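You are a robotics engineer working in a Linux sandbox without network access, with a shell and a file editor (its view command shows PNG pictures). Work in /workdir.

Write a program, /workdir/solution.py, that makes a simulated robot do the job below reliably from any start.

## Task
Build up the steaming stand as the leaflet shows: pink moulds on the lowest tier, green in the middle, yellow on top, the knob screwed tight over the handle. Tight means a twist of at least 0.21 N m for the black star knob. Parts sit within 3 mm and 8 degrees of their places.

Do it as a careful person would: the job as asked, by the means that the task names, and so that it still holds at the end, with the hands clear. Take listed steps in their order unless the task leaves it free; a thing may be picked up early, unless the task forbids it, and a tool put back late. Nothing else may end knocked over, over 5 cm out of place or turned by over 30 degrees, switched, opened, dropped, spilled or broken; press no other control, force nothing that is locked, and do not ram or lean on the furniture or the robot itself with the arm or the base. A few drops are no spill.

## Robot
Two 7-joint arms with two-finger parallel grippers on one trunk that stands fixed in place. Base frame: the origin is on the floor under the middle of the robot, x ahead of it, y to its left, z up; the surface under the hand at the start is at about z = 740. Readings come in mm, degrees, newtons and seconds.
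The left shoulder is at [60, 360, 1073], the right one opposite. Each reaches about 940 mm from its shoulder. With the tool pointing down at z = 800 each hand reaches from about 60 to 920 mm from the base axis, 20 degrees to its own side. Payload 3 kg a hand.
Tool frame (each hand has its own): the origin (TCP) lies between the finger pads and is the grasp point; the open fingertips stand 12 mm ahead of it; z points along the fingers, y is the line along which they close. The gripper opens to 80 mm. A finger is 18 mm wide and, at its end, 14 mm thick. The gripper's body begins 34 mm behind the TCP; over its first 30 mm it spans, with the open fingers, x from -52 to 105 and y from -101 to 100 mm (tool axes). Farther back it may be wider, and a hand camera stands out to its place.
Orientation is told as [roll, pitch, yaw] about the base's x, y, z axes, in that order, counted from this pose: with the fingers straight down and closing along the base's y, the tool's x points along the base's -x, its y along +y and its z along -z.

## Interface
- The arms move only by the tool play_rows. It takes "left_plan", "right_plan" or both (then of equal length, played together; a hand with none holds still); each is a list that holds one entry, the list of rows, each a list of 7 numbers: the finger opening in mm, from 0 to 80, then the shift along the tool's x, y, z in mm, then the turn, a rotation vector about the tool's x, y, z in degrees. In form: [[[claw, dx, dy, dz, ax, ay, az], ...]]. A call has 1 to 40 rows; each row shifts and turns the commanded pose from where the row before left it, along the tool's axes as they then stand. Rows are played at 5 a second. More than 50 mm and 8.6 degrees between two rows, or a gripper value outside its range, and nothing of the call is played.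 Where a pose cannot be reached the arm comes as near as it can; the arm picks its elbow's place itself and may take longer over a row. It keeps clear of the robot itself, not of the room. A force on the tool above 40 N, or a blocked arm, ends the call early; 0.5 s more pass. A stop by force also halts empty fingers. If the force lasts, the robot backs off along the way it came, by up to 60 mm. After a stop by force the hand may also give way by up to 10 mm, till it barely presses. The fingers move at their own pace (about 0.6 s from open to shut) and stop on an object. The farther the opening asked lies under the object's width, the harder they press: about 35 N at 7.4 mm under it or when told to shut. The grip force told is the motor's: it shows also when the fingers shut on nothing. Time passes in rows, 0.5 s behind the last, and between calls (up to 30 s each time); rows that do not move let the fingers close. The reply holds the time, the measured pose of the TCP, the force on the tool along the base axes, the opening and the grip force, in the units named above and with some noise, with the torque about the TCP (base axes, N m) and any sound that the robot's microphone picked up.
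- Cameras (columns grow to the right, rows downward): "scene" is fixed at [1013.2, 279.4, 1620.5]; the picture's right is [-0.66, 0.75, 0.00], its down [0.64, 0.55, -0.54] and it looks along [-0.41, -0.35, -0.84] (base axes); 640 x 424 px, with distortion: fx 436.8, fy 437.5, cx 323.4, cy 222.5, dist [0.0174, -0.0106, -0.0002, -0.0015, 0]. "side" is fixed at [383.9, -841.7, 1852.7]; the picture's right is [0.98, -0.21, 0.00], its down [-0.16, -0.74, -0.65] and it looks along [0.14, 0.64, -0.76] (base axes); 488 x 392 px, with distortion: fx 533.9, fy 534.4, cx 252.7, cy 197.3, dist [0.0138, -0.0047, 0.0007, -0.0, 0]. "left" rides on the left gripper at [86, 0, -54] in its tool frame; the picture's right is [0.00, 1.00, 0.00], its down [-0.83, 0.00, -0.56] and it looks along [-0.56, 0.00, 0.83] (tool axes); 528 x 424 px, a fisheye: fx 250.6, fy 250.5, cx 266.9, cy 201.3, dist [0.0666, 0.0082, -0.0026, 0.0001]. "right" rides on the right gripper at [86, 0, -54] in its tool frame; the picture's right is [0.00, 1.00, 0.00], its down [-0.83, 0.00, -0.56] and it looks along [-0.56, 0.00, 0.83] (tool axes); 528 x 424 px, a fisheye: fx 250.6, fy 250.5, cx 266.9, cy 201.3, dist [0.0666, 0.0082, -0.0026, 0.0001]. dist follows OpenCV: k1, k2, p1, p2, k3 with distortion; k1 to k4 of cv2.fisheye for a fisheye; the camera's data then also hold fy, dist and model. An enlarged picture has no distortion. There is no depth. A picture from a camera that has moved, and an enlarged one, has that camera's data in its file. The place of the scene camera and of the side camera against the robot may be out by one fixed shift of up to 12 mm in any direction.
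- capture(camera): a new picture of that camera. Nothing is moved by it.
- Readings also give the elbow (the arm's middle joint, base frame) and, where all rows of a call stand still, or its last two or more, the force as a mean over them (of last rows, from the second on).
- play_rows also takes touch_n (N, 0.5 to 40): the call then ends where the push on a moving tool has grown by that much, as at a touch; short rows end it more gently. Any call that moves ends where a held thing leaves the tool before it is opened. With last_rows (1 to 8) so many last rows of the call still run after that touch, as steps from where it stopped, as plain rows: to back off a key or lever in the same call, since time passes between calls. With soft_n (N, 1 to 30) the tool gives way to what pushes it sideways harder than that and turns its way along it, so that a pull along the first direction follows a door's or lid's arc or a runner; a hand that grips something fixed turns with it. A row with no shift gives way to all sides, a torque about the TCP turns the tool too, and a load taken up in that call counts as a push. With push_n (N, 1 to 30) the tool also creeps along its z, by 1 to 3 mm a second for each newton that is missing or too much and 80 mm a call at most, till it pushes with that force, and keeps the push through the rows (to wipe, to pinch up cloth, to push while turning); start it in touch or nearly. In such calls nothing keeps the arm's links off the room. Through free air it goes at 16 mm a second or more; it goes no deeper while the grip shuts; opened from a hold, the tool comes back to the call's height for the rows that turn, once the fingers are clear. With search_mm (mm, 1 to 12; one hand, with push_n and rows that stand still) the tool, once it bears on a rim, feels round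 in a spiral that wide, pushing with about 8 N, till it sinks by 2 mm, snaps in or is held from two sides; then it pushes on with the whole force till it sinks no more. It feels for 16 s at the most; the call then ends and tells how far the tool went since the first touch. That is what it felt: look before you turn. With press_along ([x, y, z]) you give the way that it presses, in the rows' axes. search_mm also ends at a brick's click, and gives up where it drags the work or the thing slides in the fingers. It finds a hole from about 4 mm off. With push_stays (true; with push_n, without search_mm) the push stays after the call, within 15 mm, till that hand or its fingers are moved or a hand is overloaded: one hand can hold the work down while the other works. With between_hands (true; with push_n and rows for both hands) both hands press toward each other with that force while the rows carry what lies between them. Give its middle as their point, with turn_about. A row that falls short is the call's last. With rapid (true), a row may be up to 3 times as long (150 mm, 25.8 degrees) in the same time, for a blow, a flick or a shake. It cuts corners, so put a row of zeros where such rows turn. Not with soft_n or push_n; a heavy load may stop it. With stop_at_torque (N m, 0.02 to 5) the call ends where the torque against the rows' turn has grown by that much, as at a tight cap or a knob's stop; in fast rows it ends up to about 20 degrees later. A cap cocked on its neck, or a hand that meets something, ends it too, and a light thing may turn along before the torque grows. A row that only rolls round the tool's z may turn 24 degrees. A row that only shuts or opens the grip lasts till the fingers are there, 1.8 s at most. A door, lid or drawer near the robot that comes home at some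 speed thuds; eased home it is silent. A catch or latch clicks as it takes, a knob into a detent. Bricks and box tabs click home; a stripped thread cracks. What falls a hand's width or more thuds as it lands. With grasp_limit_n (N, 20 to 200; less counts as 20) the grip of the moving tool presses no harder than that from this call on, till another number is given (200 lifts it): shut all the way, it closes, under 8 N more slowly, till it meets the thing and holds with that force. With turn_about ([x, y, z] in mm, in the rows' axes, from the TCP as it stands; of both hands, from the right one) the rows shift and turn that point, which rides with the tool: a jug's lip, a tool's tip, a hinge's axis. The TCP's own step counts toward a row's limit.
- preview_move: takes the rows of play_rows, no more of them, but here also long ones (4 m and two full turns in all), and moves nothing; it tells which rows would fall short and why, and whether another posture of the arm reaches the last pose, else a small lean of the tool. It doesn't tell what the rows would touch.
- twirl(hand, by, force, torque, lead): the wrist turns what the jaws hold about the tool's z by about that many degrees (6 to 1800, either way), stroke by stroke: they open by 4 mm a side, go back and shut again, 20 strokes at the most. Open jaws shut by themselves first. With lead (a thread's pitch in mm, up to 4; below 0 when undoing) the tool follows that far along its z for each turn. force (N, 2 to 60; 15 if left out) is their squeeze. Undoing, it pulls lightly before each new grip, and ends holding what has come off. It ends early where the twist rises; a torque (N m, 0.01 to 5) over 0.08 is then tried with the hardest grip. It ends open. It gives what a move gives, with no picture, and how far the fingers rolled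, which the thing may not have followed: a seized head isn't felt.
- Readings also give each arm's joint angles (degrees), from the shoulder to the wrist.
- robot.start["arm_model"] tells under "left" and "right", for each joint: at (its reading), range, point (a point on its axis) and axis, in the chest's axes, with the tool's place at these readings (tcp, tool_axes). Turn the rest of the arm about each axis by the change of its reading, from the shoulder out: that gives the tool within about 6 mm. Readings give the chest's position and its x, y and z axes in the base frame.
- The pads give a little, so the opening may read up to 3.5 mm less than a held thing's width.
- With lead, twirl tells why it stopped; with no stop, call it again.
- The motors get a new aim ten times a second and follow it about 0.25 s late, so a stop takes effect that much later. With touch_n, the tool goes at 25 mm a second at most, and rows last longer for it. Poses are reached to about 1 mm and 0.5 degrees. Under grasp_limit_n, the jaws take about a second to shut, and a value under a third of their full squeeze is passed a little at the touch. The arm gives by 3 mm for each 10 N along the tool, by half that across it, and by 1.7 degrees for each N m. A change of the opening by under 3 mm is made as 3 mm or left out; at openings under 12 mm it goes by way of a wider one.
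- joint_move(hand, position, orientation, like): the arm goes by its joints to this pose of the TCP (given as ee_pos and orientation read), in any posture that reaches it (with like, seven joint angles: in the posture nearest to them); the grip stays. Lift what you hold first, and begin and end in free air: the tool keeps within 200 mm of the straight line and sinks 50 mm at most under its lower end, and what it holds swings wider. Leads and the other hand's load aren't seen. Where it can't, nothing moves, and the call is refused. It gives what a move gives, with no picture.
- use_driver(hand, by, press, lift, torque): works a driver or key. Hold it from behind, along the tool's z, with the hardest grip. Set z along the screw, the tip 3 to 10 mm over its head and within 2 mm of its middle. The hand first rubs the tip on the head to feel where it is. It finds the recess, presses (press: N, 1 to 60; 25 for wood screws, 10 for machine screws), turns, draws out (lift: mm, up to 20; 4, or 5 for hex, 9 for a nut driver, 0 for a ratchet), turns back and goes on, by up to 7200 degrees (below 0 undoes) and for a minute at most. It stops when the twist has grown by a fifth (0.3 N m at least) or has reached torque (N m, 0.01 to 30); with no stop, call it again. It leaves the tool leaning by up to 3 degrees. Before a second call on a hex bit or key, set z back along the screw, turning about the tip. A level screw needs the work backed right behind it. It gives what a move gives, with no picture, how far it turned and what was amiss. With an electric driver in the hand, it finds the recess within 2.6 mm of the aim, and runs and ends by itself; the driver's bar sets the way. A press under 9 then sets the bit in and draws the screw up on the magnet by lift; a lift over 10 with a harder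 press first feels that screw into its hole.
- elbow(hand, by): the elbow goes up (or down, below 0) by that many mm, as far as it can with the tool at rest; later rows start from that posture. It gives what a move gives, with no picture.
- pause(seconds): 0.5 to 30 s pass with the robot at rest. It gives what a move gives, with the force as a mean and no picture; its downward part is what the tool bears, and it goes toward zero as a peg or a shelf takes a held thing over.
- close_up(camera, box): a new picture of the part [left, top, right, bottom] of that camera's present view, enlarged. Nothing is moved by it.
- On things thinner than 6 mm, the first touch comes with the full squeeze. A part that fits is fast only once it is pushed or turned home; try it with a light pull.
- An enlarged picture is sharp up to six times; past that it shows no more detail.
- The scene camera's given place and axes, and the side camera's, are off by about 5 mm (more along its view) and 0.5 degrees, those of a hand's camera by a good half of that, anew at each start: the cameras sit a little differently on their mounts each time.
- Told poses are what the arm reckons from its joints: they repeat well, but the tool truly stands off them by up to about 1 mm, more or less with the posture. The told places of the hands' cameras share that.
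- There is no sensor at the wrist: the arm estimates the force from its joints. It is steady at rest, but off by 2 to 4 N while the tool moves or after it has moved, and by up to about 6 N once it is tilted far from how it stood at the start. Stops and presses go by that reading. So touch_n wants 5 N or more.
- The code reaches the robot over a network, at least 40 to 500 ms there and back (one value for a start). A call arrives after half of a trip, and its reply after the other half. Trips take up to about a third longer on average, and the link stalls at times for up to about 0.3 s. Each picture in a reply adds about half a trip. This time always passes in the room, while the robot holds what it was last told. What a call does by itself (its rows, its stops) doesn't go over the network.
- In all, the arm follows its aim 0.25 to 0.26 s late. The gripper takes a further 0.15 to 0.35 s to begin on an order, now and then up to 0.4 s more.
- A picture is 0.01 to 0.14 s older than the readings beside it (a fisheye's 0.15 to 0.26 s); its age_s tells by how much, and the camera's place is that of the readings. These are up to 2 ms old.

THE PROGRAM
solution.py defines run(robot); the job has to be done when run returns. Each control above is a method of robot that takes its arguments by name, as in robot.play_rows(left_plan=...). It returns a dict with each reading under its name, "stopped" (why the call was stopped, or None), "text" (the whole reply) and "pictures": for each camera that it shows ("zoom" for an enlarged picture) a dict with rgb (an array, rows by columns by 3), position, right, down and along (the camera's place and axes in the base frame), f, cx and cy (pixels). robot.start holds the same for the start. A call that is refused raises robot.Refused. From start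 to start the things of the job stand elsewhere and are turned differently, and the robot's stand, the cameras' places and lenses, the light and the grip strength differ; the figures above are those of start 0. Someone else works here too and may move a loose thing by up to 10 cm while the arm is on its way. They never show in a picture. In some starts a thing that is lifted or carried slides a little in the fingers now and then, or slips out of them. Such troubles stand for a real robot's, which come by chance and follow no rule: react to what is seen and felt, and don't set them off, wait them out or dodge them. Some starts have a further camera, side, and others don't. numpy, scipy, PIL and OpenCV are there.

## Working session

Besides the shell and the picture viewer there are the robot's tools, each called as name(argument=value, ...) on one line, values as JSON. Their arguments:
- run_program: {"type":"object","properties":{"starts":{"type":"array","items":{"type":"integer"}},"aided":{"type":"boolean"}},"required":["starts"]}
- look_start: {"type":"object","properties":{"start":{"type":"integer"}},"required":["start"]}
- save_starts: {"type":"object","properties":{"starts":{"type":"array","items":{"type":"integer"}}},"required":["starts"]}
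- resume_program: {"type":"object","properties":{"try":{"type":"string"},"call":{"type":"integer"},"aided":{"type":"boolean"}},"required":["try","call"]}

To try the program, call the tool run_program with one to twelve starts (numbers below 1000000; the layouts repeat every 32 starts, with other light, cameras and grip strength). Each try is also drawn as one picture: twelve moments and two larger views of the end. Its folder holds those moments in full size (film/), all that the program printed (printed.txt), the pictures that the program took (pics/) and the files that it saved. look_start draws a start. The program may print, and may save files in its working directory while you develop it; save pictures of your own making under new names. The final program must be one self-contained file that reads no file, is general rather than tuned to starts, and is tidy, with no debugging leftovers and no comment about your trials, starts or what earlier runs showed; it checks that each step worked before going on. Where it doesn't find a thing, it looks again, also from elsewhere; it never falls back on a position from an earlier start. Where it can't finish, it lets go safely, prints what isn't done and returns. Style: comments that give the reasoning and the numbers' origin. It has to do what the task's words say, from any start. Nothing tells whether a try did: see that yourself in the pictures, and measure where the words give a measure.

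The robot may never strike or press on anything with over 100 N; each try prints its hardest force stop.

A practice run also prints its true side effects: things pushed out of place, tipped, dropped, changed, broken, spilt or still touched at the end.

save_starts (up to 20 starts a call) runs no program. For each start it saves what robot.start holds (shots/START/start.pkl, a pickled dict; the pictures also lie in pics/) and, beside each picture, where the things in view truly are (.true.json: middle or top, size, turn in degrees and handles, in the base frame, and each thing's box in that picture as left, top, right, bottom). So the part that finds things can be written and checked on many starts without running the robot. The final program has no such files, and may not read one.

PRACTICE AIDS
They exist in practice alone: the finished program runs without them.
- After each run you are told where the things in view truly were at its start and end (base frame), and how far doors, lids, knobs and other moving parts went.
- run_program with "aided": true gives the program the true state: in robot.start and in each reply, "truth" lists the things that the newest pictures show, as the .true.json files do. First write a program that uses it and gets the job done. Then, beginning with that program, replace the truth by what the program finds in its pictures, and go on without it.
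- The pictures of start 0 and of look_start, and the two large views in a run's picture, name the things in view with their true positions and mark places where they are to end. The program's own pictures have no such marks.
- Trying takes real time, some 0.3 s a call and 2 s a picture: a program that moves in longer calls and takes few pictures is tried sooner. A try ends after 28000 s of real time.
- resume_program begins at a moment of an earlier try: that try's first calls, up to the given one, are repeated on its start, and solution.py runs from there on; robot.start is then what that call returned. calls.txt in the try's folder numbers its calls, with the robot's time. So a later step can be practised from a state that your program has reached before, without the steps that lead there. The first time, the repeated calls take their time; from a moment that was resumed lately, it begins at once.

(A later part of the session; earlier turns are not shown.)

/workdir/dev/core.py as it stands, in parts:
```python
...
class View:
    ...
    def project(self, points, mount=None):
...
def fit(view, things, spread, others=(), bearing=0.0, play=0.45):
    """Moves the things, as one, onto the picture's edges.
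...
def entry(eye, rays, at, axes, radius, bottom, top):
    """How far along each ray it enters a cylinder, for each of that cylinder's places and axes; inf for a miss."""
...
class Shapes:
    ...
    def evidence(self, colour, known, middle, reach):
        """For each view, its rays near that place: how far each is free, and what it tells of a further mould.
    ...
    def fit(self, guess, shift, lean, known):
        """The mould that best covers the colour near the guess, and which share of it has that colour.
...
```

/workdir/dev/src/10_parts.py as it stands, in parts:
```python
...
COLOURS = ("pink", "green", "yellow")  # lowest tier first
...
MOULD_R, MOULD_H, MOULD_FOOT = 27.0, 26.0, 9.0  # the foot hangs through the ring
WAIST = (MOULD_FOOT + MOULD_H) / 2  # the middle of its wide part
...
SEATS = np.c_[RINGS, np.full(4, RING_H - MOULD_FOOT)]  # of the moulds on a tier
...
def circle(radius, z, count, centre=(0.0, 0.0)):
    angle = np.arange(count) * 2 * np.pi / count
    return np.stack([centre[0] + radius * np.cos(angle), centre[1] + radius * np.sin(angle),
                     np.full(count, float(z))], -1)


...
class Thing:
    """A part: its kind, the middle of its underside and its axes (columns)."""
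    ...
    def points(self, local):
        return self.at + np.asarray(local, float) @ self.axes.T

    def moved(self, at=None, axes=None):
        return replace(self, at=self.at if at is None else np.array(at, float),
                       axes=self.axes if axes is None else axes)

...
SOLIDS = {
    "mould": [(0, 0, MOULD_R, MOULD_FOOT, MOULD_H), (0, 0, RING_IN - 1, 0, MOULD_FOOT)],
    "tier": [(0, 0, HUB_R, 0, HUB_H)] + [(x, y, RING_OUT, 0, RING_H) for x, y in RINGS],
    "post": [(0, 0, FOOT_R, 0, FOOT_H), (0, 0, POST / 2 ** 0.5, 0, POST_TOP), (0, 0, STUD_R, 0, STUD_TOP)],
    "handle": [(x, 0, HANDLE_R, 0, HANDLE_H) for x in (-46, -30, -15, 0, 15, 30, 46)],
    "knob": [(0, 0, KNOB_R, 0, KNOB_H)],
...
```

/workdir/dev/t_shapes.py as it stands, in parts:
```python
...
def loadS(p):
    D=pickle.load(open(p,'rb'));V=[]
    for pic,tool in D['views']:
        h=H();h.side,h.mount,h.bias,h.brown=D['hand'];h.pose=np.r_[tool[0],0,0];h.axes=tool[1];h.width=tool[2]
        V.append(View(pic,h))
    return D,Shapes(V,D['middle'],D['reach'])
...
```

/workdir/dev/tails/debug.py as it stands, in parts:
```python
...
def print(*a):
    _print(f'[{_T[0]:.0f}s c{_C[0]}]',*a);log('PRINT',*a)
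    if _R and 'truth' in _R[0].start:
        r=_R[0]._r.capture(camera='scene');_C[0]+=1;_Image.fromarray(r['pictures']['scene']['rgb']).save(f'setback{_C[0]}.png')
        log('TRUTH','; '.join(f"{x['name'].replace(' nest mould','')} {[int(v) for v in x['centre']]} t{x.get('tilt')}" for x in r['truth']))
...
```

```bash
cd /workdir; sed -n 560,890p dev/src/40_job.py
```

```text
        seat = self.seats(part.kind, "")[0].moved(axes=turn(z=part.yaw))
        view = hand.look(seat.points(1.2 * OUTLINES[part.kind][:, :3]))
        found = fit(view, [seat], (4, 4, 4, 2, 2, 8), self.others())
        log("on", found.match, found.thing.at - seat.at, found.thing.lean, wrap(found.thing.yaw - self.stand[0].yaw, 90))
        if found.match < SURE[part.kind] or found.thing.at[2] > seat.at[2] + 2.8:
            raise Blocked(f"the {part.name} does not sit on the post")
        self.stand.append(seat.moved(np.r_[found.thing.at[:2], seat.at[2]], turn(z=found.thing.yaw)))

    def slide_on(self, hand):
        """Puts the held tier or handle on the square post."""
        self.lower(hand, LANDING, 8)  # it may have slid 5 mm down in the fingers
        hand.move(raised(hand.pose, -2 * LANDING), step=GENTLE, touch_n=TOUCH)
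        log("slid", hand.carried().at - self.seats(hand.held.kind, "")[0].at)
        self.confirm(hand, self.release(hand, TABLE + STUD_TOP + 30 - hand.pose[2]))

    def wrench(self, hand, angle, push):
        """Gives the knob a slow, firm turn, to 16 degrees past where it resists; returns the twist that those took."""
        room, past = hand.roll_room()[int(angle < 0)], np.copysign(16, angle)
        pressing = dict(push_n=push, push_stays=True)
        hand.move(np.r_[hand.pose[:3], hand.pose[3] + np.sign(angle) * max(abs(angle) + 45 - room, 0), 0])
        hand.grip(0)
        if abs(hand.width - GRASPS["knob"].width) > 4:
            raise Blocked("the knob is no longer between the fingers")
        resists = hand.play(np.vstack([still(3), rolls(angle, 5)]), stop_at_torque=0.3, **pressing)
        if resists:  # from here the twist changes by 0.014 N m a degree
            hand.play(still(4), **pressing)
            twist = hand.mean_twist(past, **pressing)
        hand.ease()
        hand.grip(GRASPS["knob"].opening)
        if not resists:
            return 0.0
        # The same roll with open fingers tells how much of that reading was the wrist's own friction.
        hand.play(rolls(-past))
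        free = hand.mean_twist(past)
        log("twist", twist, free)
        return twist - free

    def let_be(self, hand):
        """Counts the held knob as part of the stand, so that nothing tries to lift it off its thread."""
        self.stand.append(hand.carried())
        hand.held = None

    def screw_down(self, hand):
        """Screws the held knob, which is on its thread, down until it is tight."""
        self.let_be(hand)
        # The quick strokes stop short, because they would jolt the stand once the knob bears.
        for _ in range(5):
            if self.thread > 60:
                self.thread -= hand.twirl(min(self.thread - 45, 1000))
        hand.grip(GRASPS["knob"].opening)
        # These slow strokes are enough for the whole thread, should the quick ones have slipped.
        if not any(self.wrench(hand, 110, PUSH) > TIGHT for _ in range(22)):
            raise Blocked("the knob does not get tight")
        hand.move(raised(hand.pose, 40))
        self.confirm(hand, self.stand.pop())
        self.tight = True

    # ----- Putting right -----

    def unscrew(self, hand):
        """Turns the held knob off its thread."""
        in_hand, self.tight = hand.held, False
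        self.let_be(hand)
        hand.grip(GRASPS["knob"].opening)
        if not any(self.wrench(hand, -60, UNDOING_PUSH) == 0 for _ in range(5)):
            raise Blocked("the knob does not come loose")
        for _ in range(5):
            self.thread += hand.twirl(-1000)
            if abs(hand.width - GRASPS["knob"].width) < 4:  # it ends holding what has come off
                hand.grip(0)
                self.stand.pop()
                hand.held = in_hand
                return
        raise Blocked("the knob does not come off")

    def relay(self, thing):
        """Moves the thing to a roomy place on the table within reach of both hands; False if it cannot be taken."""
        mounted = thing in self.stand
        plan = self.choose([thing], self.free_places(thing), rough=not mounted)
        if not plan:
            return False
        _, place, hand, held = plan
        self.pick(hand, thing, held)
        if mounted and thing.kind == "knob":
            self.unscrew(hand)
        if self.from_post(thing) < STUD_R:
            hand.move(raised(hand.pose, TABLE + STUD_TOP + 12 - hand.carried().at[2]))
        self.set_down(hand, [place] + self.free_places(thing))
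        self.tried.pop()
        return True

    def make_way(self, thing):
        """Sets the stand aside if it is the stand that keeps the arms from the thing, and if that helps."""
        ways, stand = grips(thing.kind, rough=True), np.vstack([part.cylinders() for part in self.stand])
        if self.stand[-1].kind == "handle" or np.isfinite(self.best_hand(thing, ways, stand)[1]):
            return False
        plans = []
        for shift in circle(ASIDE, 0, 16) - self.aside:
            moved = stand + np.r_[shift, 0, 0]
            in_the_way = [other for other in self.loose if apart(other.cylinders(), moved) < 5]
            obstacles = np.vstack([moved, self.obstacles(thing, *in_the_way, *self.stand)])
            plans.append((self.best_hand(thing, ways, obstacles)[1] - 4 * len(in_the_way), shift, in_the_way))
        mark, shift, in_the_way = max(plans, key=lambda plan: plan[0])
        if not np.isfinite(mark) or not all(self.relay(other) for other in in_the_way):
            return False
        self.carry_stand(shift)
        return True

    def carry_stand(self, shift):
        """Lifts the stand a little by the top of its post, and sets it down that far away."""
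        post, grasp, ways = self.stand[0], GRASPS["post"], grips("post")
        hand, held = self.best_hand(post, ways, self.obstacles(post))[0], ways[0][0]
        self.use(hand)
        hand.claw = grasp.opening
        self.approach(hand, held, post, grasp.period, HOVER, post)
        self.see_post(hand)
        pose = hand.nearest(hand.poses_for(held, post, grasp.period))
        self.clasp(hand, post, pose, POST - 4.5)
        goal = pose + np.r_[shift, 0, 0]
        hand.travel([raised(pose, 2 * LANDING), raised(goal, 2 * LANDING)])
        hand.move(goal, step=GENTLE)
        hand.grip(grasp.opening)
        hand.move(raised(goal, HOVER))
        self.aside += shift
        self.follow(post, post.moved(post.at + shift))
        self.see_post(hand)

    def reach_for(self, mould):
        """Travels above the best grip on a mould that lies anyhow; returns the hand and that pose, or None."""
        floors = [part.at[2] + RING_H for part in self.stand if part.kind == "tier" and self.from_post(mould) < 100]
        floor, plans = max([TABLE] + [z for z in floors if z < mould.waist[2]]), []
        for hand in self.hands:
            poses = np.array([[*mould.waist, yaw, tilt] for yaw in hand.yaws(7) for tilt in TILTS])
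            axes = tool_axes(poses)
            poses[:, 2] = np.maximum(poses[:, 2], floor + 2.5 + 9 * np.abs(axes[:, 2, ::2]).sum(1))
            poses[:, :3] -= 3 * axes[..., 2]
            # The fingers should shut across the mould's axis, and a tilt that the hand can take should right it.
            x, y, z = (mould.axes[:, 2] @ axes).T
            askew, upright = np.degrees([np.arcsin(np.abs(y).clip(0, 1)), np.arctan2(x, -z)])
            marks = hand.rate(poses, GRASPS["mould"].opening, self.obstacles(mould)) - 0.7 * askew.clip(0, 35)
            marks -= 0.4 * (np.abs(upright - upright.clip(TILTS[0], TILTS[-1])) - 15).clip(0)
            plans.append((hand, poses, self.varied(marks)))
        for hand, poses, marks in sorted(plans, key=lambda plan: -plan[2].max()):
            if np.isfinite(marks.max()):
                self.use(hand)
                hand.claw = GRASPS["mould"].opening
                if self.go(hand, raised(poses, HOVER), marks, poses):
                    return hand, poses[np.abs(raised(poses, HOVER) - hand.pose).sum(1).argmin()]
        return None

    def right(self, stray):
        """Puts a mould that is astray on the table, as upright as it can; False if it cannot be taken.

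        From its head, that takes two goes.
        """
        self.loose.remove(stray)
        mould = self.locate(stray.waist, stray.colour)
        if not mould:
            raise Blocked(f"the {stray.name} is no longer where it was seen")
        self.loose.append(mould)
        plan = mould.astray and self.reach_for(mould)
        if not plan:
            return not mould.astray
        hand, pose = plan
        log("right", pose, "axis in tool", mould.axes[:, 2] @ tool_axes(pose))
        self.clasp(hand, mould, pose, MOULD_H - 4.5)
        self.forget(mould)
        hand.hold(mould)
        if mould.waist[2] < self.top()[0].at[2] and self.from_post(mould) < 125:  # out from under the rings first
            outward = (mould.at - self.stand[0].at)[:2] * (125 / self.from_post(mould) - 1)
            hand.move(hand.pose + np.r_[outward, 4, 0, 0], touch_n=TOUCH)
        # Taken across its axis, the mould has turned square to the fingers. It is put down as if it
        # were an upright one that stood on its lowest point.
        axis = hand.held.axes[:, 2] * (1, hand.width < 1.8 * MOULD_R, 1)
        hand.held = lying(mould.colour, hand.held.waist, axis / np.linalg.norm(axis))
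        pose = np.r_[np.zeros(4), np.clip(np.degrees(np.arctan2(axis[0], -axis[2])), TILTS[0], TILTS[-1])]
        bottom, back = hand.carried(pose).cylinders()[:, 3].min(), tool_axes(pose).T
        hand.held = hand.held.moved(back @ (0, 0, bottom), back)
        self.set_down(hand, self.free_places(hand.carried()))
        self.loose[-1] = lying(mould.colour, self.loose[-1].waist, (1, 0, 0))  # astray until it is seen standing
        if self.from_post(mould) < 100:
            self.inspect()
        return True

    # ----- The whole job -----

    def fetch(self, kind, colour):
        """Takes a part of that kind in a grip that can put it on; returns the hand and the seat."""
        things = [thing for thing in self.loose if thing.key == (kind, colour)]
        if not things:
            raise Blocked(f"no {Thing(kind, np.zeros(3), colour=colour).name} can be found")
        plan = self.choose(things, self.seats(kind, colour))
        if not plan:
            # Bring the part to a better place or, failing that, a neighbour that is in the way.
            neighbours = [other for other in self.loose if 0 < np.linalg.norm(other.at - things[0].at) < 160]
            if any(self.relay(thing) for thing in things + neighbours):
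                things = [thing for thing in self.loose if thing.key == (kind, colour)]
                plan = self.choose(things, self.seats(kind, colour))
        if not plan:
            raise Blocked(f"no grip can put the {things[0].name} on")
        thing, seat, hand, held = plan
        self.pick(hand, thing, held)
        return hand, seat

    def crowded(self, thing):
        """Whether the thing lies on the stand, or so close that the wide palm cannot get at it once that has grown."""
        if not 100 < self.from_post(thing) < 230:
            return STUD_R < self.from_post(thing) <= 100
        level = COLOURS.index(thing.colour) if thing.colour else 1 if thing.kind == "tier" else 2
        tier = self.stand[1].moved(self.stand[1].at + (0, 0, level * HUB_H))
        grown = [self.stand[0], tier] + [Thing("mould", at) for at in tier.points(SEATS)]
        return self.best_hand(thing, grips(thing.kind), np.vstack([part.cylinders() for part in grown]))[1] < 11

    def put_on(self, kind, colour):
        for thing in list(self.loose):
            if thing in self.loose and self.crowded(thing) and not self.relay(thing) and self.make_way(thing):
                self.relay(thing)
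        hand, seat = self.fetch(kind, colour)
        if kind == "mould":
            self.seat_mould(hand, seat)
        elif kind == "knob":
            self.lower(hand, 0, THREAD + 4)
            self.thread, self.tight = 360 * TURNS, False
            self.screw_down(hand)
        else:
            self.slide_on(hand)

    def advance(self):
        """Takes the next step: puts right what has gone wrong, from the top down, or else goes on with the leaflet."""
        last = self.stand[-1]
        strays = [thing for thing in self.loose if thing.astray and (self.in_order() or thing.waist[2] > last.at[2])]
        if strays:
            # Where the fingers find no room round any of them, a neighbour has to come off first.
            neighbours = [mould for mould in self.top()[1:]
                          if any(np.linalg.norm(mould.at - stray.at) < 95 for stray in strays)]
            if not (any(map(self.right, sorted(strays, key=lambda thing: -thing.waist[2])))
                    or any(map(self.relay, neighbours))):
                raise Blocked(f"no grip can take the {strays[0].name} from where it lies")
            return
        if not self.in_order():
            if not self.relay(last):
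                raise Blocked(f"no grip can take the {last.name} off again")
        elif self.needed():
            self.put_on(*LEAFLET[len(self.stand) - 2])
        else:  # the knob is on, but the screwing was cut short
            plan = self.choose([last], [last])
            if not plan:
                raise Blocked("no grip can turn the knob")
            self.pick(plan[2], last, plan[3])
            self.screw_down(plan[2])
        # A full tier is checked before it is covered, and so is one that has just been uncovered.
        if (len(self.top()) == 5 or last.kind == "tier" and last not in self.stand) and not self.inspect():
            raise Blocked("a mould has left its ring")

    def free_hands(self):
        """Lifts the hands above the post, and puts down what they hold."""
        for hand in self.hands:
            if not hand.held and hand.claw == 0:
                hand.grip(min(hand.width + 16, 80))
            if hand.pose[2] < TABLE + STUD_TOP + 50:
                hand.move(np.r_[hand.pose[:2], TABLE + STUD_TOP + 60, hand.pose[3:]])
            if hand.held:
                self.search_stand(hand.look())
                self.set_down(hand, self.free_places(hand.carried()))
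            hand.claw = 80.0
        if self.setbacks in (2, 4):  # an awkward posture may be to blame
            for hand in self.hands:
                self.refresh(hand)

    def take_stock(self):
        """Finds the stand and every part that is not yet on it."""
        if self.setbacks or not any(self.search_stand(View(hand.lens, hand)) for hand in self.hands):
            self.find_stand()
        for hand in self.hands[::-1]:
            if not hand.mount.any():
                self.calibrate(hand)
        if self.span:
            self.inspect()
        self.survey(self.stand[0].at if self.span else None)

    def build(self):
        """Puts on part after part; returns what stopped it for good, or None when all are on."""
        for _ in range(ATTEMPTS):
            try:
                if self.setbacks:
                    self.free_hands()
                if self.setbacks or not self.span:
                    self.take_stock()
                if self.tight and not self.needed():
                    return None
                self.advance()
                self.setbacks, self.tried = 0, []
            except (Blocked, self.robot.Refused) as reason:
                print(f"Setback: {reason}.")
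                self.setbacks += 1
                if self.setbacks > PATIENCE:
                    return reason
        return "parts keep coming off again"

    def leave(self):
        """Takes both hands, empty, clear of the stand."""
        for attempt in range(3):
            try:
                for hand in self.hands:
                    if hand.held and attempt:  # with no better place for it, it is let down where it is
                        hand.move(raised(hand.pose, TABLE - hand.carried().at[2]), touch_n=TOUCH)
                        self.release(hand)
                self.free_hands()
                for hand in self.hands:
                    self.park(hand)
                return
            except (Blocked, self.robot.Refused) as reason:
                print(f"Setback: {reason}.")


def log(*a):
    pass


def run(robot):
    job = Job(robot)
    reason = job.build()
    job.leave()
    if reason:
        left = [f"put on {count} x {' '.join(key[::-1]).strip()}" for key, count in job.needed().items()]
        print(f"Not done, because {reason}. Still to do: {', '.join(left + ['tighten the knob'] * (not job.tight))}.")
    else:
        print("Done: all parts are on the stand, and the knob is tight.")
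```

```bash
cd /workdir; grep -n "^class \|^def \|    def " dev/src/30_vision.py; sed -n '/^class Shapes/,$p' dev/src/30_vision.py; cat dev/t_shapes.py; ls runs/050_start31 | head -40
```

```text
13:def loop(points, shows, hollow=False):
20:def line(start, end, count, outward=(0, 0, 0), shows=ALWAYS):
25:def around(rows, count):
31:def wall(radius, bottom, top, count):
36:def square(width, z, count):
40:def star(radius, z):
47:def outlines():
75:def chroma(rgb):
81:def sample(image, pixels):
86:def level_grid(low, high, z, step):
91:class View:
97:    def __init__(self, picture, hand):
114:    def camera(self, mount=None):
119:    def eye(self):
122:    def facing(self, mould):
126:    def project(self, points, mount=None):
138:    def shows(self, points, things=()):
161:    def cover(self, material):
168:    def outline(self, things, others=None):
184:    def edges(self, points, along, reach):
207:def shifted(things, pivot, shift, spin):
211:def sweep(view, things, reach, turns):
217:    def flat(points):
245:class Fit:
253:    def thing(self):
257:def fit(view, things, spread, others=(), bearing=0.0, play=0.45):
305:def solve_mount(sightings, height):
313:    def misses(x):
340:def patches(view, material, z, radius, fill, known, count):
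349:    def total(image, reach):
364:def tinted(view, thing, others=()):
377:def coiled(view, mould):
384:def find_near(view, guess, reach, others=()):
394:def seems_seated(view, mould, others):
403:def spot(view, kind, colour, count, known, doubtful):
420:def overlaps(thing, others):
425:def entry(eye, rays, at, axes, radius, bottom, top):
436:def depths(eye, rays, things):
449:class Shapes:
453:    def __init__(self, views, middle, reach):
465:    def evidence(self, colour, known, middle, reach):
478:    def fit(self, guess, shift, lean, known):
485:        def covered(waists, axes, every):
507:    def upturned(self, mould, known):
518:    def seated(self, seat, known):
527:    def search(self, colour, known):
class Shapes:
    """Views of one place from several sides. Their patches of colour show a mould however it lies."""
    STEP = 1.7  # between the rays that stand for a view

    def __init__(self, views, middle, reach):
        self.views, self.middle, self.reach, self.bundles = views, middle, reach, []
        for view in views:
            across = np.linalg.svd((middle - view.eye)[None])[2][[1, 2, 0]]
            points = middle + level_grid((-reach, -reach), (reach, reach), 0, self.STEP) @ across
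            seen, pixels = view.shows(points), view.project(points)
            rays = points[seen] - view.eye
            # Closing the patches fills in the shadows between the noodles.
            closed = {c: cv2.morphologyEx(view.cover(c), cv2.MORPH_CLOSE, np.ones((5, 5))) for c in COLOURS}
            tints = {colour: sample(cover, pixels)[seen] > 0.5 for colour, cover in closed.items()}
            self.bundles.append((view.eye, np.float32(rays / np.linalg.norm(rays, axis=1, keepdims=True)), tints))

    def evidence(self, colour, known, middle, reach):
        """For each view, its rays near that place: how far each is free, and what it tells of a further mould.

        That is 1 for its colour and -1 for none, but 0 where a known mould accounts for the colour,
        and little for another mould's colour, as that mould may lie unknown in front.
        """
        known = [thing for thing in known if np.linalg.norm(thing.at - middle) < 300]
        for eye, rays, tints in self.bundles:
            near = ((middle - eye) ** 2).sum() - (rays @ (middle - eye)) ** 2 < reach ** 2
            rays, votes = rays[near], np.select([tints[colour], np.any([*tints.values()], 0)], [1, -0.2], -1)[near]
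            votes[(votes > 0) & np.isfinite(depths(eye, rays, [t for t in known if t.colour == colour]))] = 0
            yield eye, rays, depths(eye, rays, known), np.float32(votes)

    def fit(self, guess, shift, lean, known):
        """The mould that best covers the colour near the guess, and which share of it has that colour.

        The best few of many trial poses breed the next ones, with ever smaller changes.
        """
        bundles = list(self.evidence(guess.colour, known, guess.waist, MOULD_R + 5 + 2 * shift))

        def covered(waists, axes, every):
            for eye, rays, free, votes in bundles:
                depth = np.minimum(*(entry(eye, rays[::every], waists - WAIST * axes, axes, *solid[2:])
                                     for solid in SOLIDS["mould"]))
                yield depth < free[::every], votes[::every]

        chance, waists, axes = np.random.default_rng(0), guess.waist[None], guess.axes.T[2:]
        for scale in np.geomspace(1, 0.03, 14):
            parents = chance.integers(len(waists), size=int(80 + 200 * scale))
            # A mould on its head has nearly the same outline.
            flips = np.where(chance.random((len(parents), 1)) < 0.15 * (lean > 30), -1, 1)
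            changes = scale * chance.normal(size=(2, len(parents), 3))
            waists = np.vstack([waists, waists[parents] + shift * changes[0]])
            axes = np.vstack([axes, flips * axes[parents] + np.radians(lean) * changes[1]])
            axes /= np.linalg.norm(axes, axis=1, keepdims=True)
            best = np.argsort(-sum(hit @ votes for hit, votes in covered(waists, axes, 3 if scale > 0.2 else 1)))[:8]
            waists, axes = waists[best], axes[best]
        votes = np.concatenate([votes[hit[0]] for hit, votes in covered(waists[:1], axes[:1], 1)])
        # Less than 8 square centimetres in all views together are no proof.
        share = (votes > 0).sum() / max(np.abs(votes).sum(), 800 / self.STEP ** 2)
        return lying(guess.colour, waists[0], axes[0]), share

    def upturned(self, mould, known):
        """Whether the mould lies the other way up. The noodles tell, in the views that show one of its faces."""
        vote = 0
        for view in self.views:
            sight = view.facing(mould)
            face = mould if sight > 0 else mould.flipped()
            if abs(sight) > 0.3 and view.shows(face.points(circle(18, MOULD_H + 3, 8)), known).mean() > 0.8:
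                vote += sight if coiled(view, face) else -sight
                log("   face", sight, coiled(view, face))
        return vote < 0

    def seated(self, seat, known):
        """Whether a mould lies in that seat, give or take the play of its tier on the post."""
        mould, share = self.fit(seat, 4, 10, known)
        off = mould.waist - seat.waist
        log("shape", seat.colour, seat.at, "share", share, "lean", mould.lean, "off", off)
        # Caught on its ring, a mould lies 4 mm too high and leans by 11 degrees, or more; on its head, 2 mm too high.
        caught = off[2] > (2.5 if mould.lean > 7.5 else 5) or (off[2] > 1.5 and self.upturned(mould, known))
        return share > 0.6 and np.linalg.norm(off) < 15 and not caught

    def search(self, colour, known):
        """A mould of that colour that is not yet known, or None."""
        spots = np.vstack([level_grid(self.middle[:2] - self.reach, self.middle[:2] + self.reach, z, 10).reshape(-1, 3)
                           for z in np.arange(TABLE + 14, self.middle[2] + 55, 10)])
        counts = 0
        for eye, rays, _, votes in self.evidence(colour, known, self.middle, 2 * self.reach):
            off = np.float32(spots - eye)
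            counts += np.sqrt(((off ** 2).sum(1, keepdims=True) - (off @ rays[votes > 0][::5].T) ** 2 < 18 ** 2).sum(1))
        mould, share = self.fit(lying(colour, spots[counts.argmax()], (0, 0, 1)), 7, 70, known)
        log("search", colour, "share", share, "waist", mould.waist, "axis", mould.axes[:, 2], "lean", mould.lean)
        if share < 0.75:
            return None
        mould = mould.flipped() if self.upturned(mould, known) else mould
        return mould if mould.astray else Thing("mould", np.r_[mould.waist[:2], TABLE], colour=colour)
import sys,pickle,glob
sys.path.insert(0,'/workdir/dev')
from core import *
import core
np.set_printoptions(suppress=True,precision=2,linewidth=170)
class H: pass
def loadS(p):
    D=pickle.load(open(p,'rb'));V=[]
    for pic,tool in D['views']:
        h=H();h.side,h.mount,h.bias,h.brown=D['hand'];h.pose=np.r_[tool[0],0,0];h.axes=tool[1];h.width=tool[2]
        V.append(View(pic,h))
    return D,Shapes(V,D['middle'],D['reach'])
def coil(view,mould):
    rings = mould.points(np.stack([circle(radius, MOULD_H - 3, 36) for radius in np.arange(6, 20, 1.75)]))
    return np.abs(np.diff(sample(view.tone, view.project(rings)).mean(2), axis=0)).mean()
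if __name__=='__main__':
  for p in sorted(glob.glob('/workdir/runs/04[56]*/shapes*.pkl')):
    D,S=loadS(p)
    if D['reach']<100: continue
    stand=[Thing(*t) for t in D['stand']];loose=[Thing(*t) for t in D['loose']]
    tiers=[t for t in stand if t.kind=='tier'];col=COLOURS[len(tiers)-1]
    print(p.split('runs/')[1],col,len(stand))
    for at in tiers[-1].points(SEATS):
        seat=Thing('mould',at,colour=col)
        known=[t for t in stand+loose if t.colour!=col or np.linalg.norm(t.at-at)>30]
        m,share=S.fit(seat,4,10,known)
        T=[x for x in D['truth'] if 'mould' in x['name'] and np.linalg.norm(np.array(x['centre'])-seat.waist)<25]
        if share<0.4 and not T: continue
        o=[]
        for v in S.views:
            sight=(v.eye-m.waist)@m.axes[:,2]/np.linalg.norm(v.eye-m.waist)
            o.append(f"{sight:.2f}/{v.shows(m.points(circle(18,MOULD_H+3,8)),known).mean():.1f}/{coil(v,m):.2f}")
        print(f"   sh {share:.2f} lean {m.lean:4.1f} dz {(m.waist-seat.waist)[2]:4.1f}",' '.join(o),[(int(x['centre'][2]),x['tilt']) for x in T])
calls.txt
film
film.png
fit001.jpg
fit001.pkl
fit002.jpg
fit002.pkl
fit003.jpg
fit003.pkl
fit004.jpg
fit004.pkl
fit005.jpg
fit005.pkl
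fit006.jpg
fit006.pkl
fit007.jpg
fit007.pkl
fit008.jpg
fit008.pkl
fit009.jpg
fit009.pkl
fit010.jpg
fit010.pkl
fit011.jpg
fit011.pkl
fit012.jpg
fit012.pkl
fit013.jpg
fit013.pkl
fit015.jpg
fit015.pkl
fit016.jpg
fit016.pkl
fit017.jpg
fit017.pkl
fit021.jpg
fit021.pkl
fit022.jpg
fit022.pkl
fit023.jpg
```

```bash
cd /workdir; ls runs/050_start31/shapes*; cat > /tmp/v1.py <<'EOF'
import sys; sys.path.insert(0,'/workdir/dev')
from t_shapes import *
p=sys.argv[1]; col=sys.argv[2]; at=np.array(eval(sys.argv[3]),float)
D,S=loadS(p)
stand=[Thing(*t) for t in D['stand']];loose=[Thing(*t) for t in D['loose']]
seat=Thing('mould',at,colour=col)
known=[t for t in stand+loose if t.colour!=col or np.linalg.norm(t.at-at)>30]
m,share=S.fit(seat,4,10,known)
print(m.waist-seat.waist,m.lean,share)
print([(x['name'],x['centre'],x['tilt']) for x in D['truth'] if 'mould' in x['name'] and np.linalg.norm(np.array(x['centre'])-seat.waist)<25])
ims=[]
for v,(pic,_) in zip(S.views,D['views']):
    im=pic['rgb'].copy()
    for th,c in((seat,(0,255,0)),(m,(255,0,0))):
        for z in (9,26):
            px=v.project(th.points(circle(27,z,60)))
            for q in px: cv2.circle(im,(int(q[0]),int(q[1])),1,c,-1)
    ims.append(cv2.resize(im,(640,520)))
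while len(ims)<4: ims.append(ims[0]*0)
cv2.imwrite('/workdir/view/v1.png',np.vstack([np.hstack(ims[:2]),np.hstack(ims[2:])])[...,::-1])
EOF
python3 /tmp/v1.py runs/050_start31/shapes211.pkl pink "(752.23,-38.81,762)"
```

```text
runs/050_start31/shapes119.pkl
runs/050_start31/shapes211.pkl
runs/050_start31/shapes225.pkl
runs/050_start31/shapes297.pkl
runs/050_start31/shapes390.pkl
runs/050_start31/shapes481.pkl
runs/050_start31/shapes508.pkl
runs/050_start31/shapes562.pkl
[-3.46 -0.53  4.18] 26.632244567045426 0.9368686868686869
[]
```

View /workdir/view/v1.png

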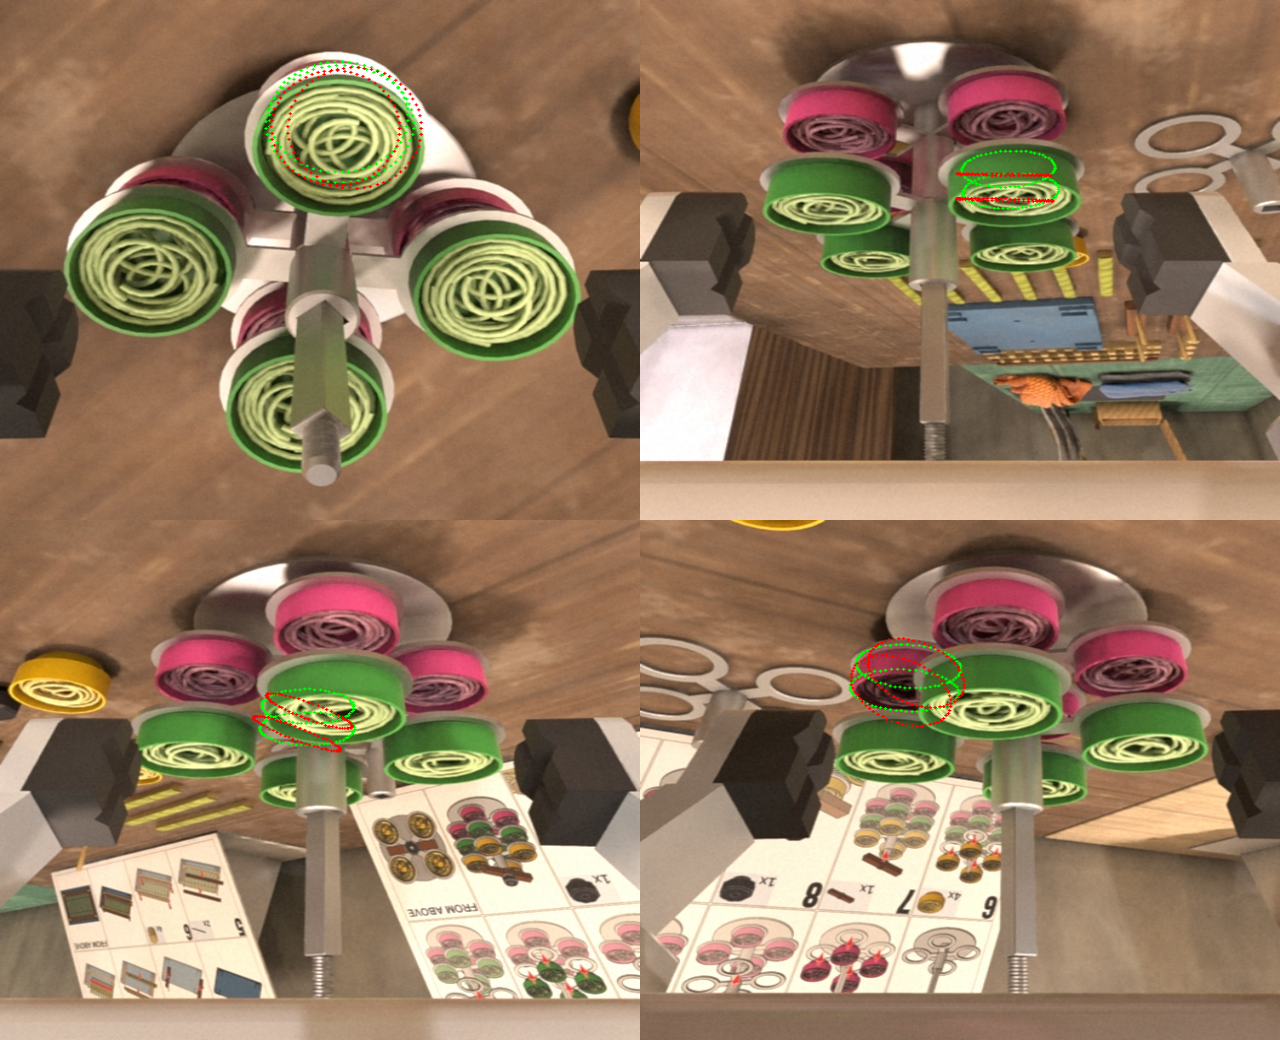

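```bash
cd /workdir; ls runs/*/shapes*.pkl | wc -l; nproc; cat > dev/t_gain.py <<'EOF'
import sys; sys.path.insert(0,'/workdir/dev')
from t_shapes import *
from multiprocessing import Pool
def score(S,things,known,colour,waist):
    b=list(S.evidence(colour,known,waist,MOULD_R+5+8))
    w=np.array([t.waist for t in things]);a=np.array([t.axes[:,2] for t in things])
    tot=0;per=[]
    for eye,rays,free,votes in b:
        depth=np.minimum(*(entry(eye,rays,w-WAIST*a,a,*s[2:]) for s in SOLIDS['mould']))
        tot=tot+(depth<free)@votes; per.append(int(((depth<free)[0]&(votes>0)).sum()))
    return tot,per
def one(p):
    D,S=loadS(p);out=[]
    if D['reach']<100: return out
    stand=[Thing(*t) for t in D['stand']];loose=[Thing(*t) for t in D['loose']]
    tiers=[t for t in stand if t.kind=='tier']
    for col,tier in zip(COLOURS,tiers):
      for at in tier.points(SEATS):
        seat=Thing('mould',at,colour=col)
        known=[t for t in stand+loose if t.colour!=col or np.linalg.norm(t.at-at)>30]
        m,share=S.fit(seat,4,10,known)
        off=m.waist-seat.waist
        if share<0.6 or np.linalg.norm(off)>15: continue
        T=[x for x in D['truth'] if 'mould' in x['name'] and np.linalg.norm(np.array(x['centre'])-seat.waist)<25]
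        if off[2]<1.5 and not any(x['tilt']>5 for x in T): continue
        G=[seat.moved(seat.at+(x,y,z)) for x in np.arange(-8,8.1,1) for y in np.arange(-8,8.1,1) for z in (0,1)]
        s,per=score(S,[m]+G,known,col,seat.waist)
        out.append(f"{p.split('runs/')[1]:32s} {col:6s} sh {share:.2f} lean {m.lean:4.1f} dz {off[2]:4.1f} free {s[0]:6.0f} gain {s[0]-s[1:].max():5.0f} {per} {[(int(x['centre'][2]),x['tilt']) for x in T]}")
    return out
if __name__=='__main__':
    P=sorted(glob.glob('/workdir/runs/04[4-9]*/shapes*.pkl')+glob.glob('/workdir/runs/05*/shapes*.pkl'))
    with Pool(4) as pool:
        for o in pool.imap(one,P):
            for l in o: print(l,flush=True)
EOF
OMP_NUM_THREADS=1 OPENBLAS_NUM_THREADS=1 timeout 560 python3 dev/t_gain.py > /tmp/gain.txt 2>&1; wc -l /tmp/gain.txt; head -100 /tmp/gain.txt
```

```text
146
2
61 /tmp/gain.txt
046_start17/shapes315.pkl        green  sh 0.91 lean 22.2 dz  5.3 free   1439 gain   152 [219, 99, 541, 739] [(827, 22)]
046_start17/shapes315.pkl        green  sh 0.93 lean 27.8 dz  5.0 free   1092 gain   123 [143, 752, 279, 13] [(828, 30)]
046_start17/shapes315.pkl        green  sh 0.93 lean 16.4 dz  5.8 free    501 gain    49 [100, 44, 24, 374] [(827, 16)]
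046_start17/shapes315.pkl        yellow sh 0.99 lean 20.7 dz  5.4 free   2723 gain   386 [1339, 636, 234, 536] [(872, 22)]
046_start17/shapes345.pkl        green  sh 0.92 lean 21.2 dz  5.5 free   1494 gain   196 [279, 95, 551, 717] [(827, 22)]
046_start17/shapes345.pkl        green  sh 0.92 lean 28.4 dz  6.2 free   1081 gain   117 [121, 766, 276, 18] [(828, 30)]
046_start17/shapes345.pkl        green  sh 0.92 lean 13.7 dz  5.7 free   1003 gain    52 [669, 48, 18, 369] [(827, 16)]
046_start17/shapes401.pkl        green  sh 0.98 lean 22.1 dz  6.1 free   1912 gain   405 [853, 250, 376, 482] [(827, 22)]
046_start17/shapes401.pkl        green  sh 0.97 lean 28.9 dz  6.6 free   1929 gain   382 [195, 265, 1029, 494] [(827, 30)]
046_start17/shapes401.pkl        green  sh 0.97 lean 13.4 dz  5.2 free   2041 gain   190 [282, 170, 334, 1322] [(827, 16)]
046_start17/shapes429.pkl        green  sh 0.98 lean 21.7 dz  5.3 free   2782 gain   511 [1016, 368, 585, 877] [(826, 22)]
046_start17/shapes429.pkl        green  sh 0.98 lean 14.4 dz  5.1 free   2585 gain   245 [1312, 575, 189, 577] [(826, 16)]
046_start17/shapes457.pkl        green  sh 0.96 lean 15.6 dz  4.1 free   2421 gain   183 [565, 174, 479, 1301] [(826, 17)]
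046_start17/shapes789.pkl        yellow sh 0.96 lean  9.8 dz  3.2 free   2688 gain   412 [533, 821, 870, 566] [(876, 180)]
046_start17/shapes789.pkl        yellow sh 0.98 lean 28.4 dz  6.1 free   2714 gain   535 [1264, 789, 233, 497] [(873, 29)]
047_start24/shapes396.pkl        yellow sh 1.00 lean 11.1 dz  5.4 free   2405 gain   122 [261, 492, 1031, 630] [(872, 13)]
047_start24/shapes396.pkl        yellow sh 1.00 lean 26.0 dz  4.9 free   2188 gain   122 [643, 1008, 457, 83] [(873, 29)]
047_start24/shapes457.pkl        yellow sh 1.00 lean 11.9 dz  5.6 free   2851 gain   187 [177, 694, 985, 1008] [(872, 13)]
047_start24/shapes457.pkl        yellow sh 1.00 lean 26.2 dz  4.8 free   2286 gain   122 [800, 882, 522, 90] [(873, 29)]
047_start24/shapes524.pkl        yellow sh 1.00 lean 12.2 dz  5.7 free   2932 gain   196 [1019, 1032, 682, 211] [(872, 13)]
047_start24/shapes524.pkl        yellow sh 0.99 lean 29.3 dz  5.4 free   2624 gain   211 [421, 570, 897, 757] [(873, 29)]
047_start24/shapes555.pkl        yellow sh 0.99 lean 12.0 dz  5.8 free   2941 gain   237 [187, 687, 1062, 1020] [(872, 13)]
047_start24/shapes555.pkl        yellow sh 0.99 lean 29.5 dz  6.1 free   2686 gain   212 [776, 904, 595, 435] [(873, 29)]
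047_start24/shapes579.pkl        yellow sh 1.00 lean 11.5 dz  5.6 free   2859 gain   178 [1024, 987, 683, 177] [(872, 13)]
047_start24/shapes579.pkl        yellow sh 0.99 lean 29.9 dz  6.2 free   2658 gain   219 [431, 584, 888, 774] [(873, 29)]
047_start4/shapes621.pkl         green  sh 0.80 lean 21.8 dz  4.3 free    398 gain    51 [41, 24, 326, 145] [(827, 22)]
047_start4/shapes634.pkl         green  sh 0.91 lean 27.6 dz  5.5 free   1647 gain   135 [5, 552, 712, 560] [(827, 27)]
048_start24/shapes412.pkl        yellow sh 0.99 lean 11.7 dz  5.4 free   2831 gain   181 [1005, 968, 700, 176] [(872, 13)]
048_start24/shapes412.pkl        yellow sh 0.99 lean 27.5 dz  4.9 free   2284 gain   120 [91, 516, 899, 791] [(873, 29)]
048_start24/shapes528.pkl        yellow sh 0.98 lean 30.1 dz  6.1 free   2629 gain   386 [402, 564, 880, 828] [(873, 29)]
049_start4/shapes637.pkl         green  sh 0.90 lean 27.7 dz  5.7 free   1607 gain   158 [4, 530, 709, 569] [(827, 27)]
049_start4/shapes757.pkl         green  sh 0.78 lean 13.6 dz  2.1 free    460 gain    27 [186, 388, 31, 34] [(827, 21)]
049_start4/shapes757.pkl         green  sh 0.90 lean 30.3 dz  5.4 free   1561 gain   201 [18, 597, 675, 459] [(827, 29)]
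049_start4/shapes757.pkl         yellow sh 0.98 lean 13.1 dz  5.2 free   2122 gain   150 [1349, 409, 76, 334] [(872, 16)]
049_start4/shapes775.pkl         green  sh 0.86 lean 24.8 dz  6.2 free    629 gain    51 [212, 410, 46, 78] [(827, 21)]
049_start4/shapes775.pkl         green  sh 0.89 lean 29.4 dz  5.9 free   1569 gain   168 [22, 561, 714, 492] [(827, 29)]
049_start4/shapes775.pkl         yellow sh 0.99 lean 18.4 dz  5.6 free   2579 gain   236 [1325, 723, 105, 458] [(872, 16)]
049_start4/shapes822.pkl         green  sh 0.79 lean 42.5 dz  4.4 free    450 gain    78 [101, 288, 28, 202] [(827, 22)]
049_start4/shapes822.pkl         green  sh 0.89 lean 30.0 dz  5.1 free   1674 gain   259 [96, 566, 717, 522] [(827, 30)]
049_start4/shapes822.pkl         green  sh 0.92 lean 13.2 dz  1.7 free   1571 gain    37 [188, 826, 572, 124] [(821, 0)]
049_start4/shapes822.pkl         yellow sh 0.90 lean 34.2 dz  9.4 free   2568 gain   601 [704, 276, 924, 972] [(878, 85)]
049_start4/shapes822.pkl         yellow sh 0.99 lean 15.0 dz  5.7 free   3214 gain   435 [674, 879, 998, 709] [(872, 16)]
049_start4/shapes840.pkl         green  sh 0.76 lean  9.6 dz  5.3 free    478 gain    57 [160, 308, 26, 209] [(827, 22)]
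049_start4/shapes840.pkl         green  sh 0.92 lean 30.9 dz  6.3 free   1686 gain   283 [111, 545, 685, 517] [(827, 30)]
049_start4/shapes840.pkl         yellow sh 0.91 lean 37.7 dz  9.4 free   2625 gain   622 [692, 293, 921, 990] [(878, 85)]
049_start4/shapes840.pkl         yellow sh 0.99 lean 16.0 dz  5.8 free   3156 gain   381 [661, 881, 967, 687] [(872, 16)]
049_start4/shapes856.pkl         green  sh 0.78 lean 15.6 dz  5.6 free    492 gain    42 [152, 313, 26, 201] [(827, 22)]
049_start4/shapes856.pkl         green  sh 0.91 lean 29.2 dz  6.2 free   1701 gain   262 [109, 554, 712, 517] [(827, 30)]
049_start4/shapes856.pkl         yellow sh 0.91 lean 36.6 dz  9.5 free   2581 gain   590 [678, 282, 916, 995] [(878, 85)]
049_start4/shapes856.pkl         yellow sh 0.99 lean 15.3 dz  5.5 free   3164 gain   385 [666, 860, 984, 689] [(872, 16)]
050_start26/shapes215.pkl        pink   sh 0.96 lean  6.6 dz  1.7 free    294 gain    13 [0, 0, 0, 308] []
050_start28/shapes497.pkl        green  sh 0.91 lean  8.6 dz  2.6 free    416 gain     7 [438, 26, 0, 0] []
050_start28/shapes601.pkl        green  sh 0.81 lean 23.3 dz  2.1 free    940 gain   188 [742, 360, 47, 72] []
050_start28/shapes601.pkl        yellow sh 0.97 lean  6.7 dz  2.6 free   2258 gain    78 [537, 927, 388, 488] []
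050_start29/shapes222.pkl        pink   sh 0.96 lean  6.4 dz  2.0 free    298 gain    11 [0, 0, 0, 309] []
050_start29/shapes316.pkl        pink   sh 0.91 lean  7.7 dz  2.7 free    235 gain     5 [0, 0, 0, 253] []
050_start29/shapes343.pkl        pink   sh 0.88 lean  5.3 dz  2.2 free    225 gain     7 [0, 1, 0, 243] []
050_start30/shapes223.pkl        green  sh 0.98 lean 29.9 dz  6.6 free   2672 gain   668 [487, 581, 794, 880] []
050_start31/shapes211.pkl        pink   sh 0.94 lean 21.9 dz  3.2 free    346 gain    12 [0, 0, 0, 370] []
050_start31/shapes225.pkl        pink   sh 0.95 lean 23.9 dz  4.0 free    349 gain    10 [0, 0, 0, 367] []
050_start31/shapes390.pkl        pink   sh 0.91 lean 11.0 dz  2.7 free    360 gain    14 [0, 0, 4, 394] []
```

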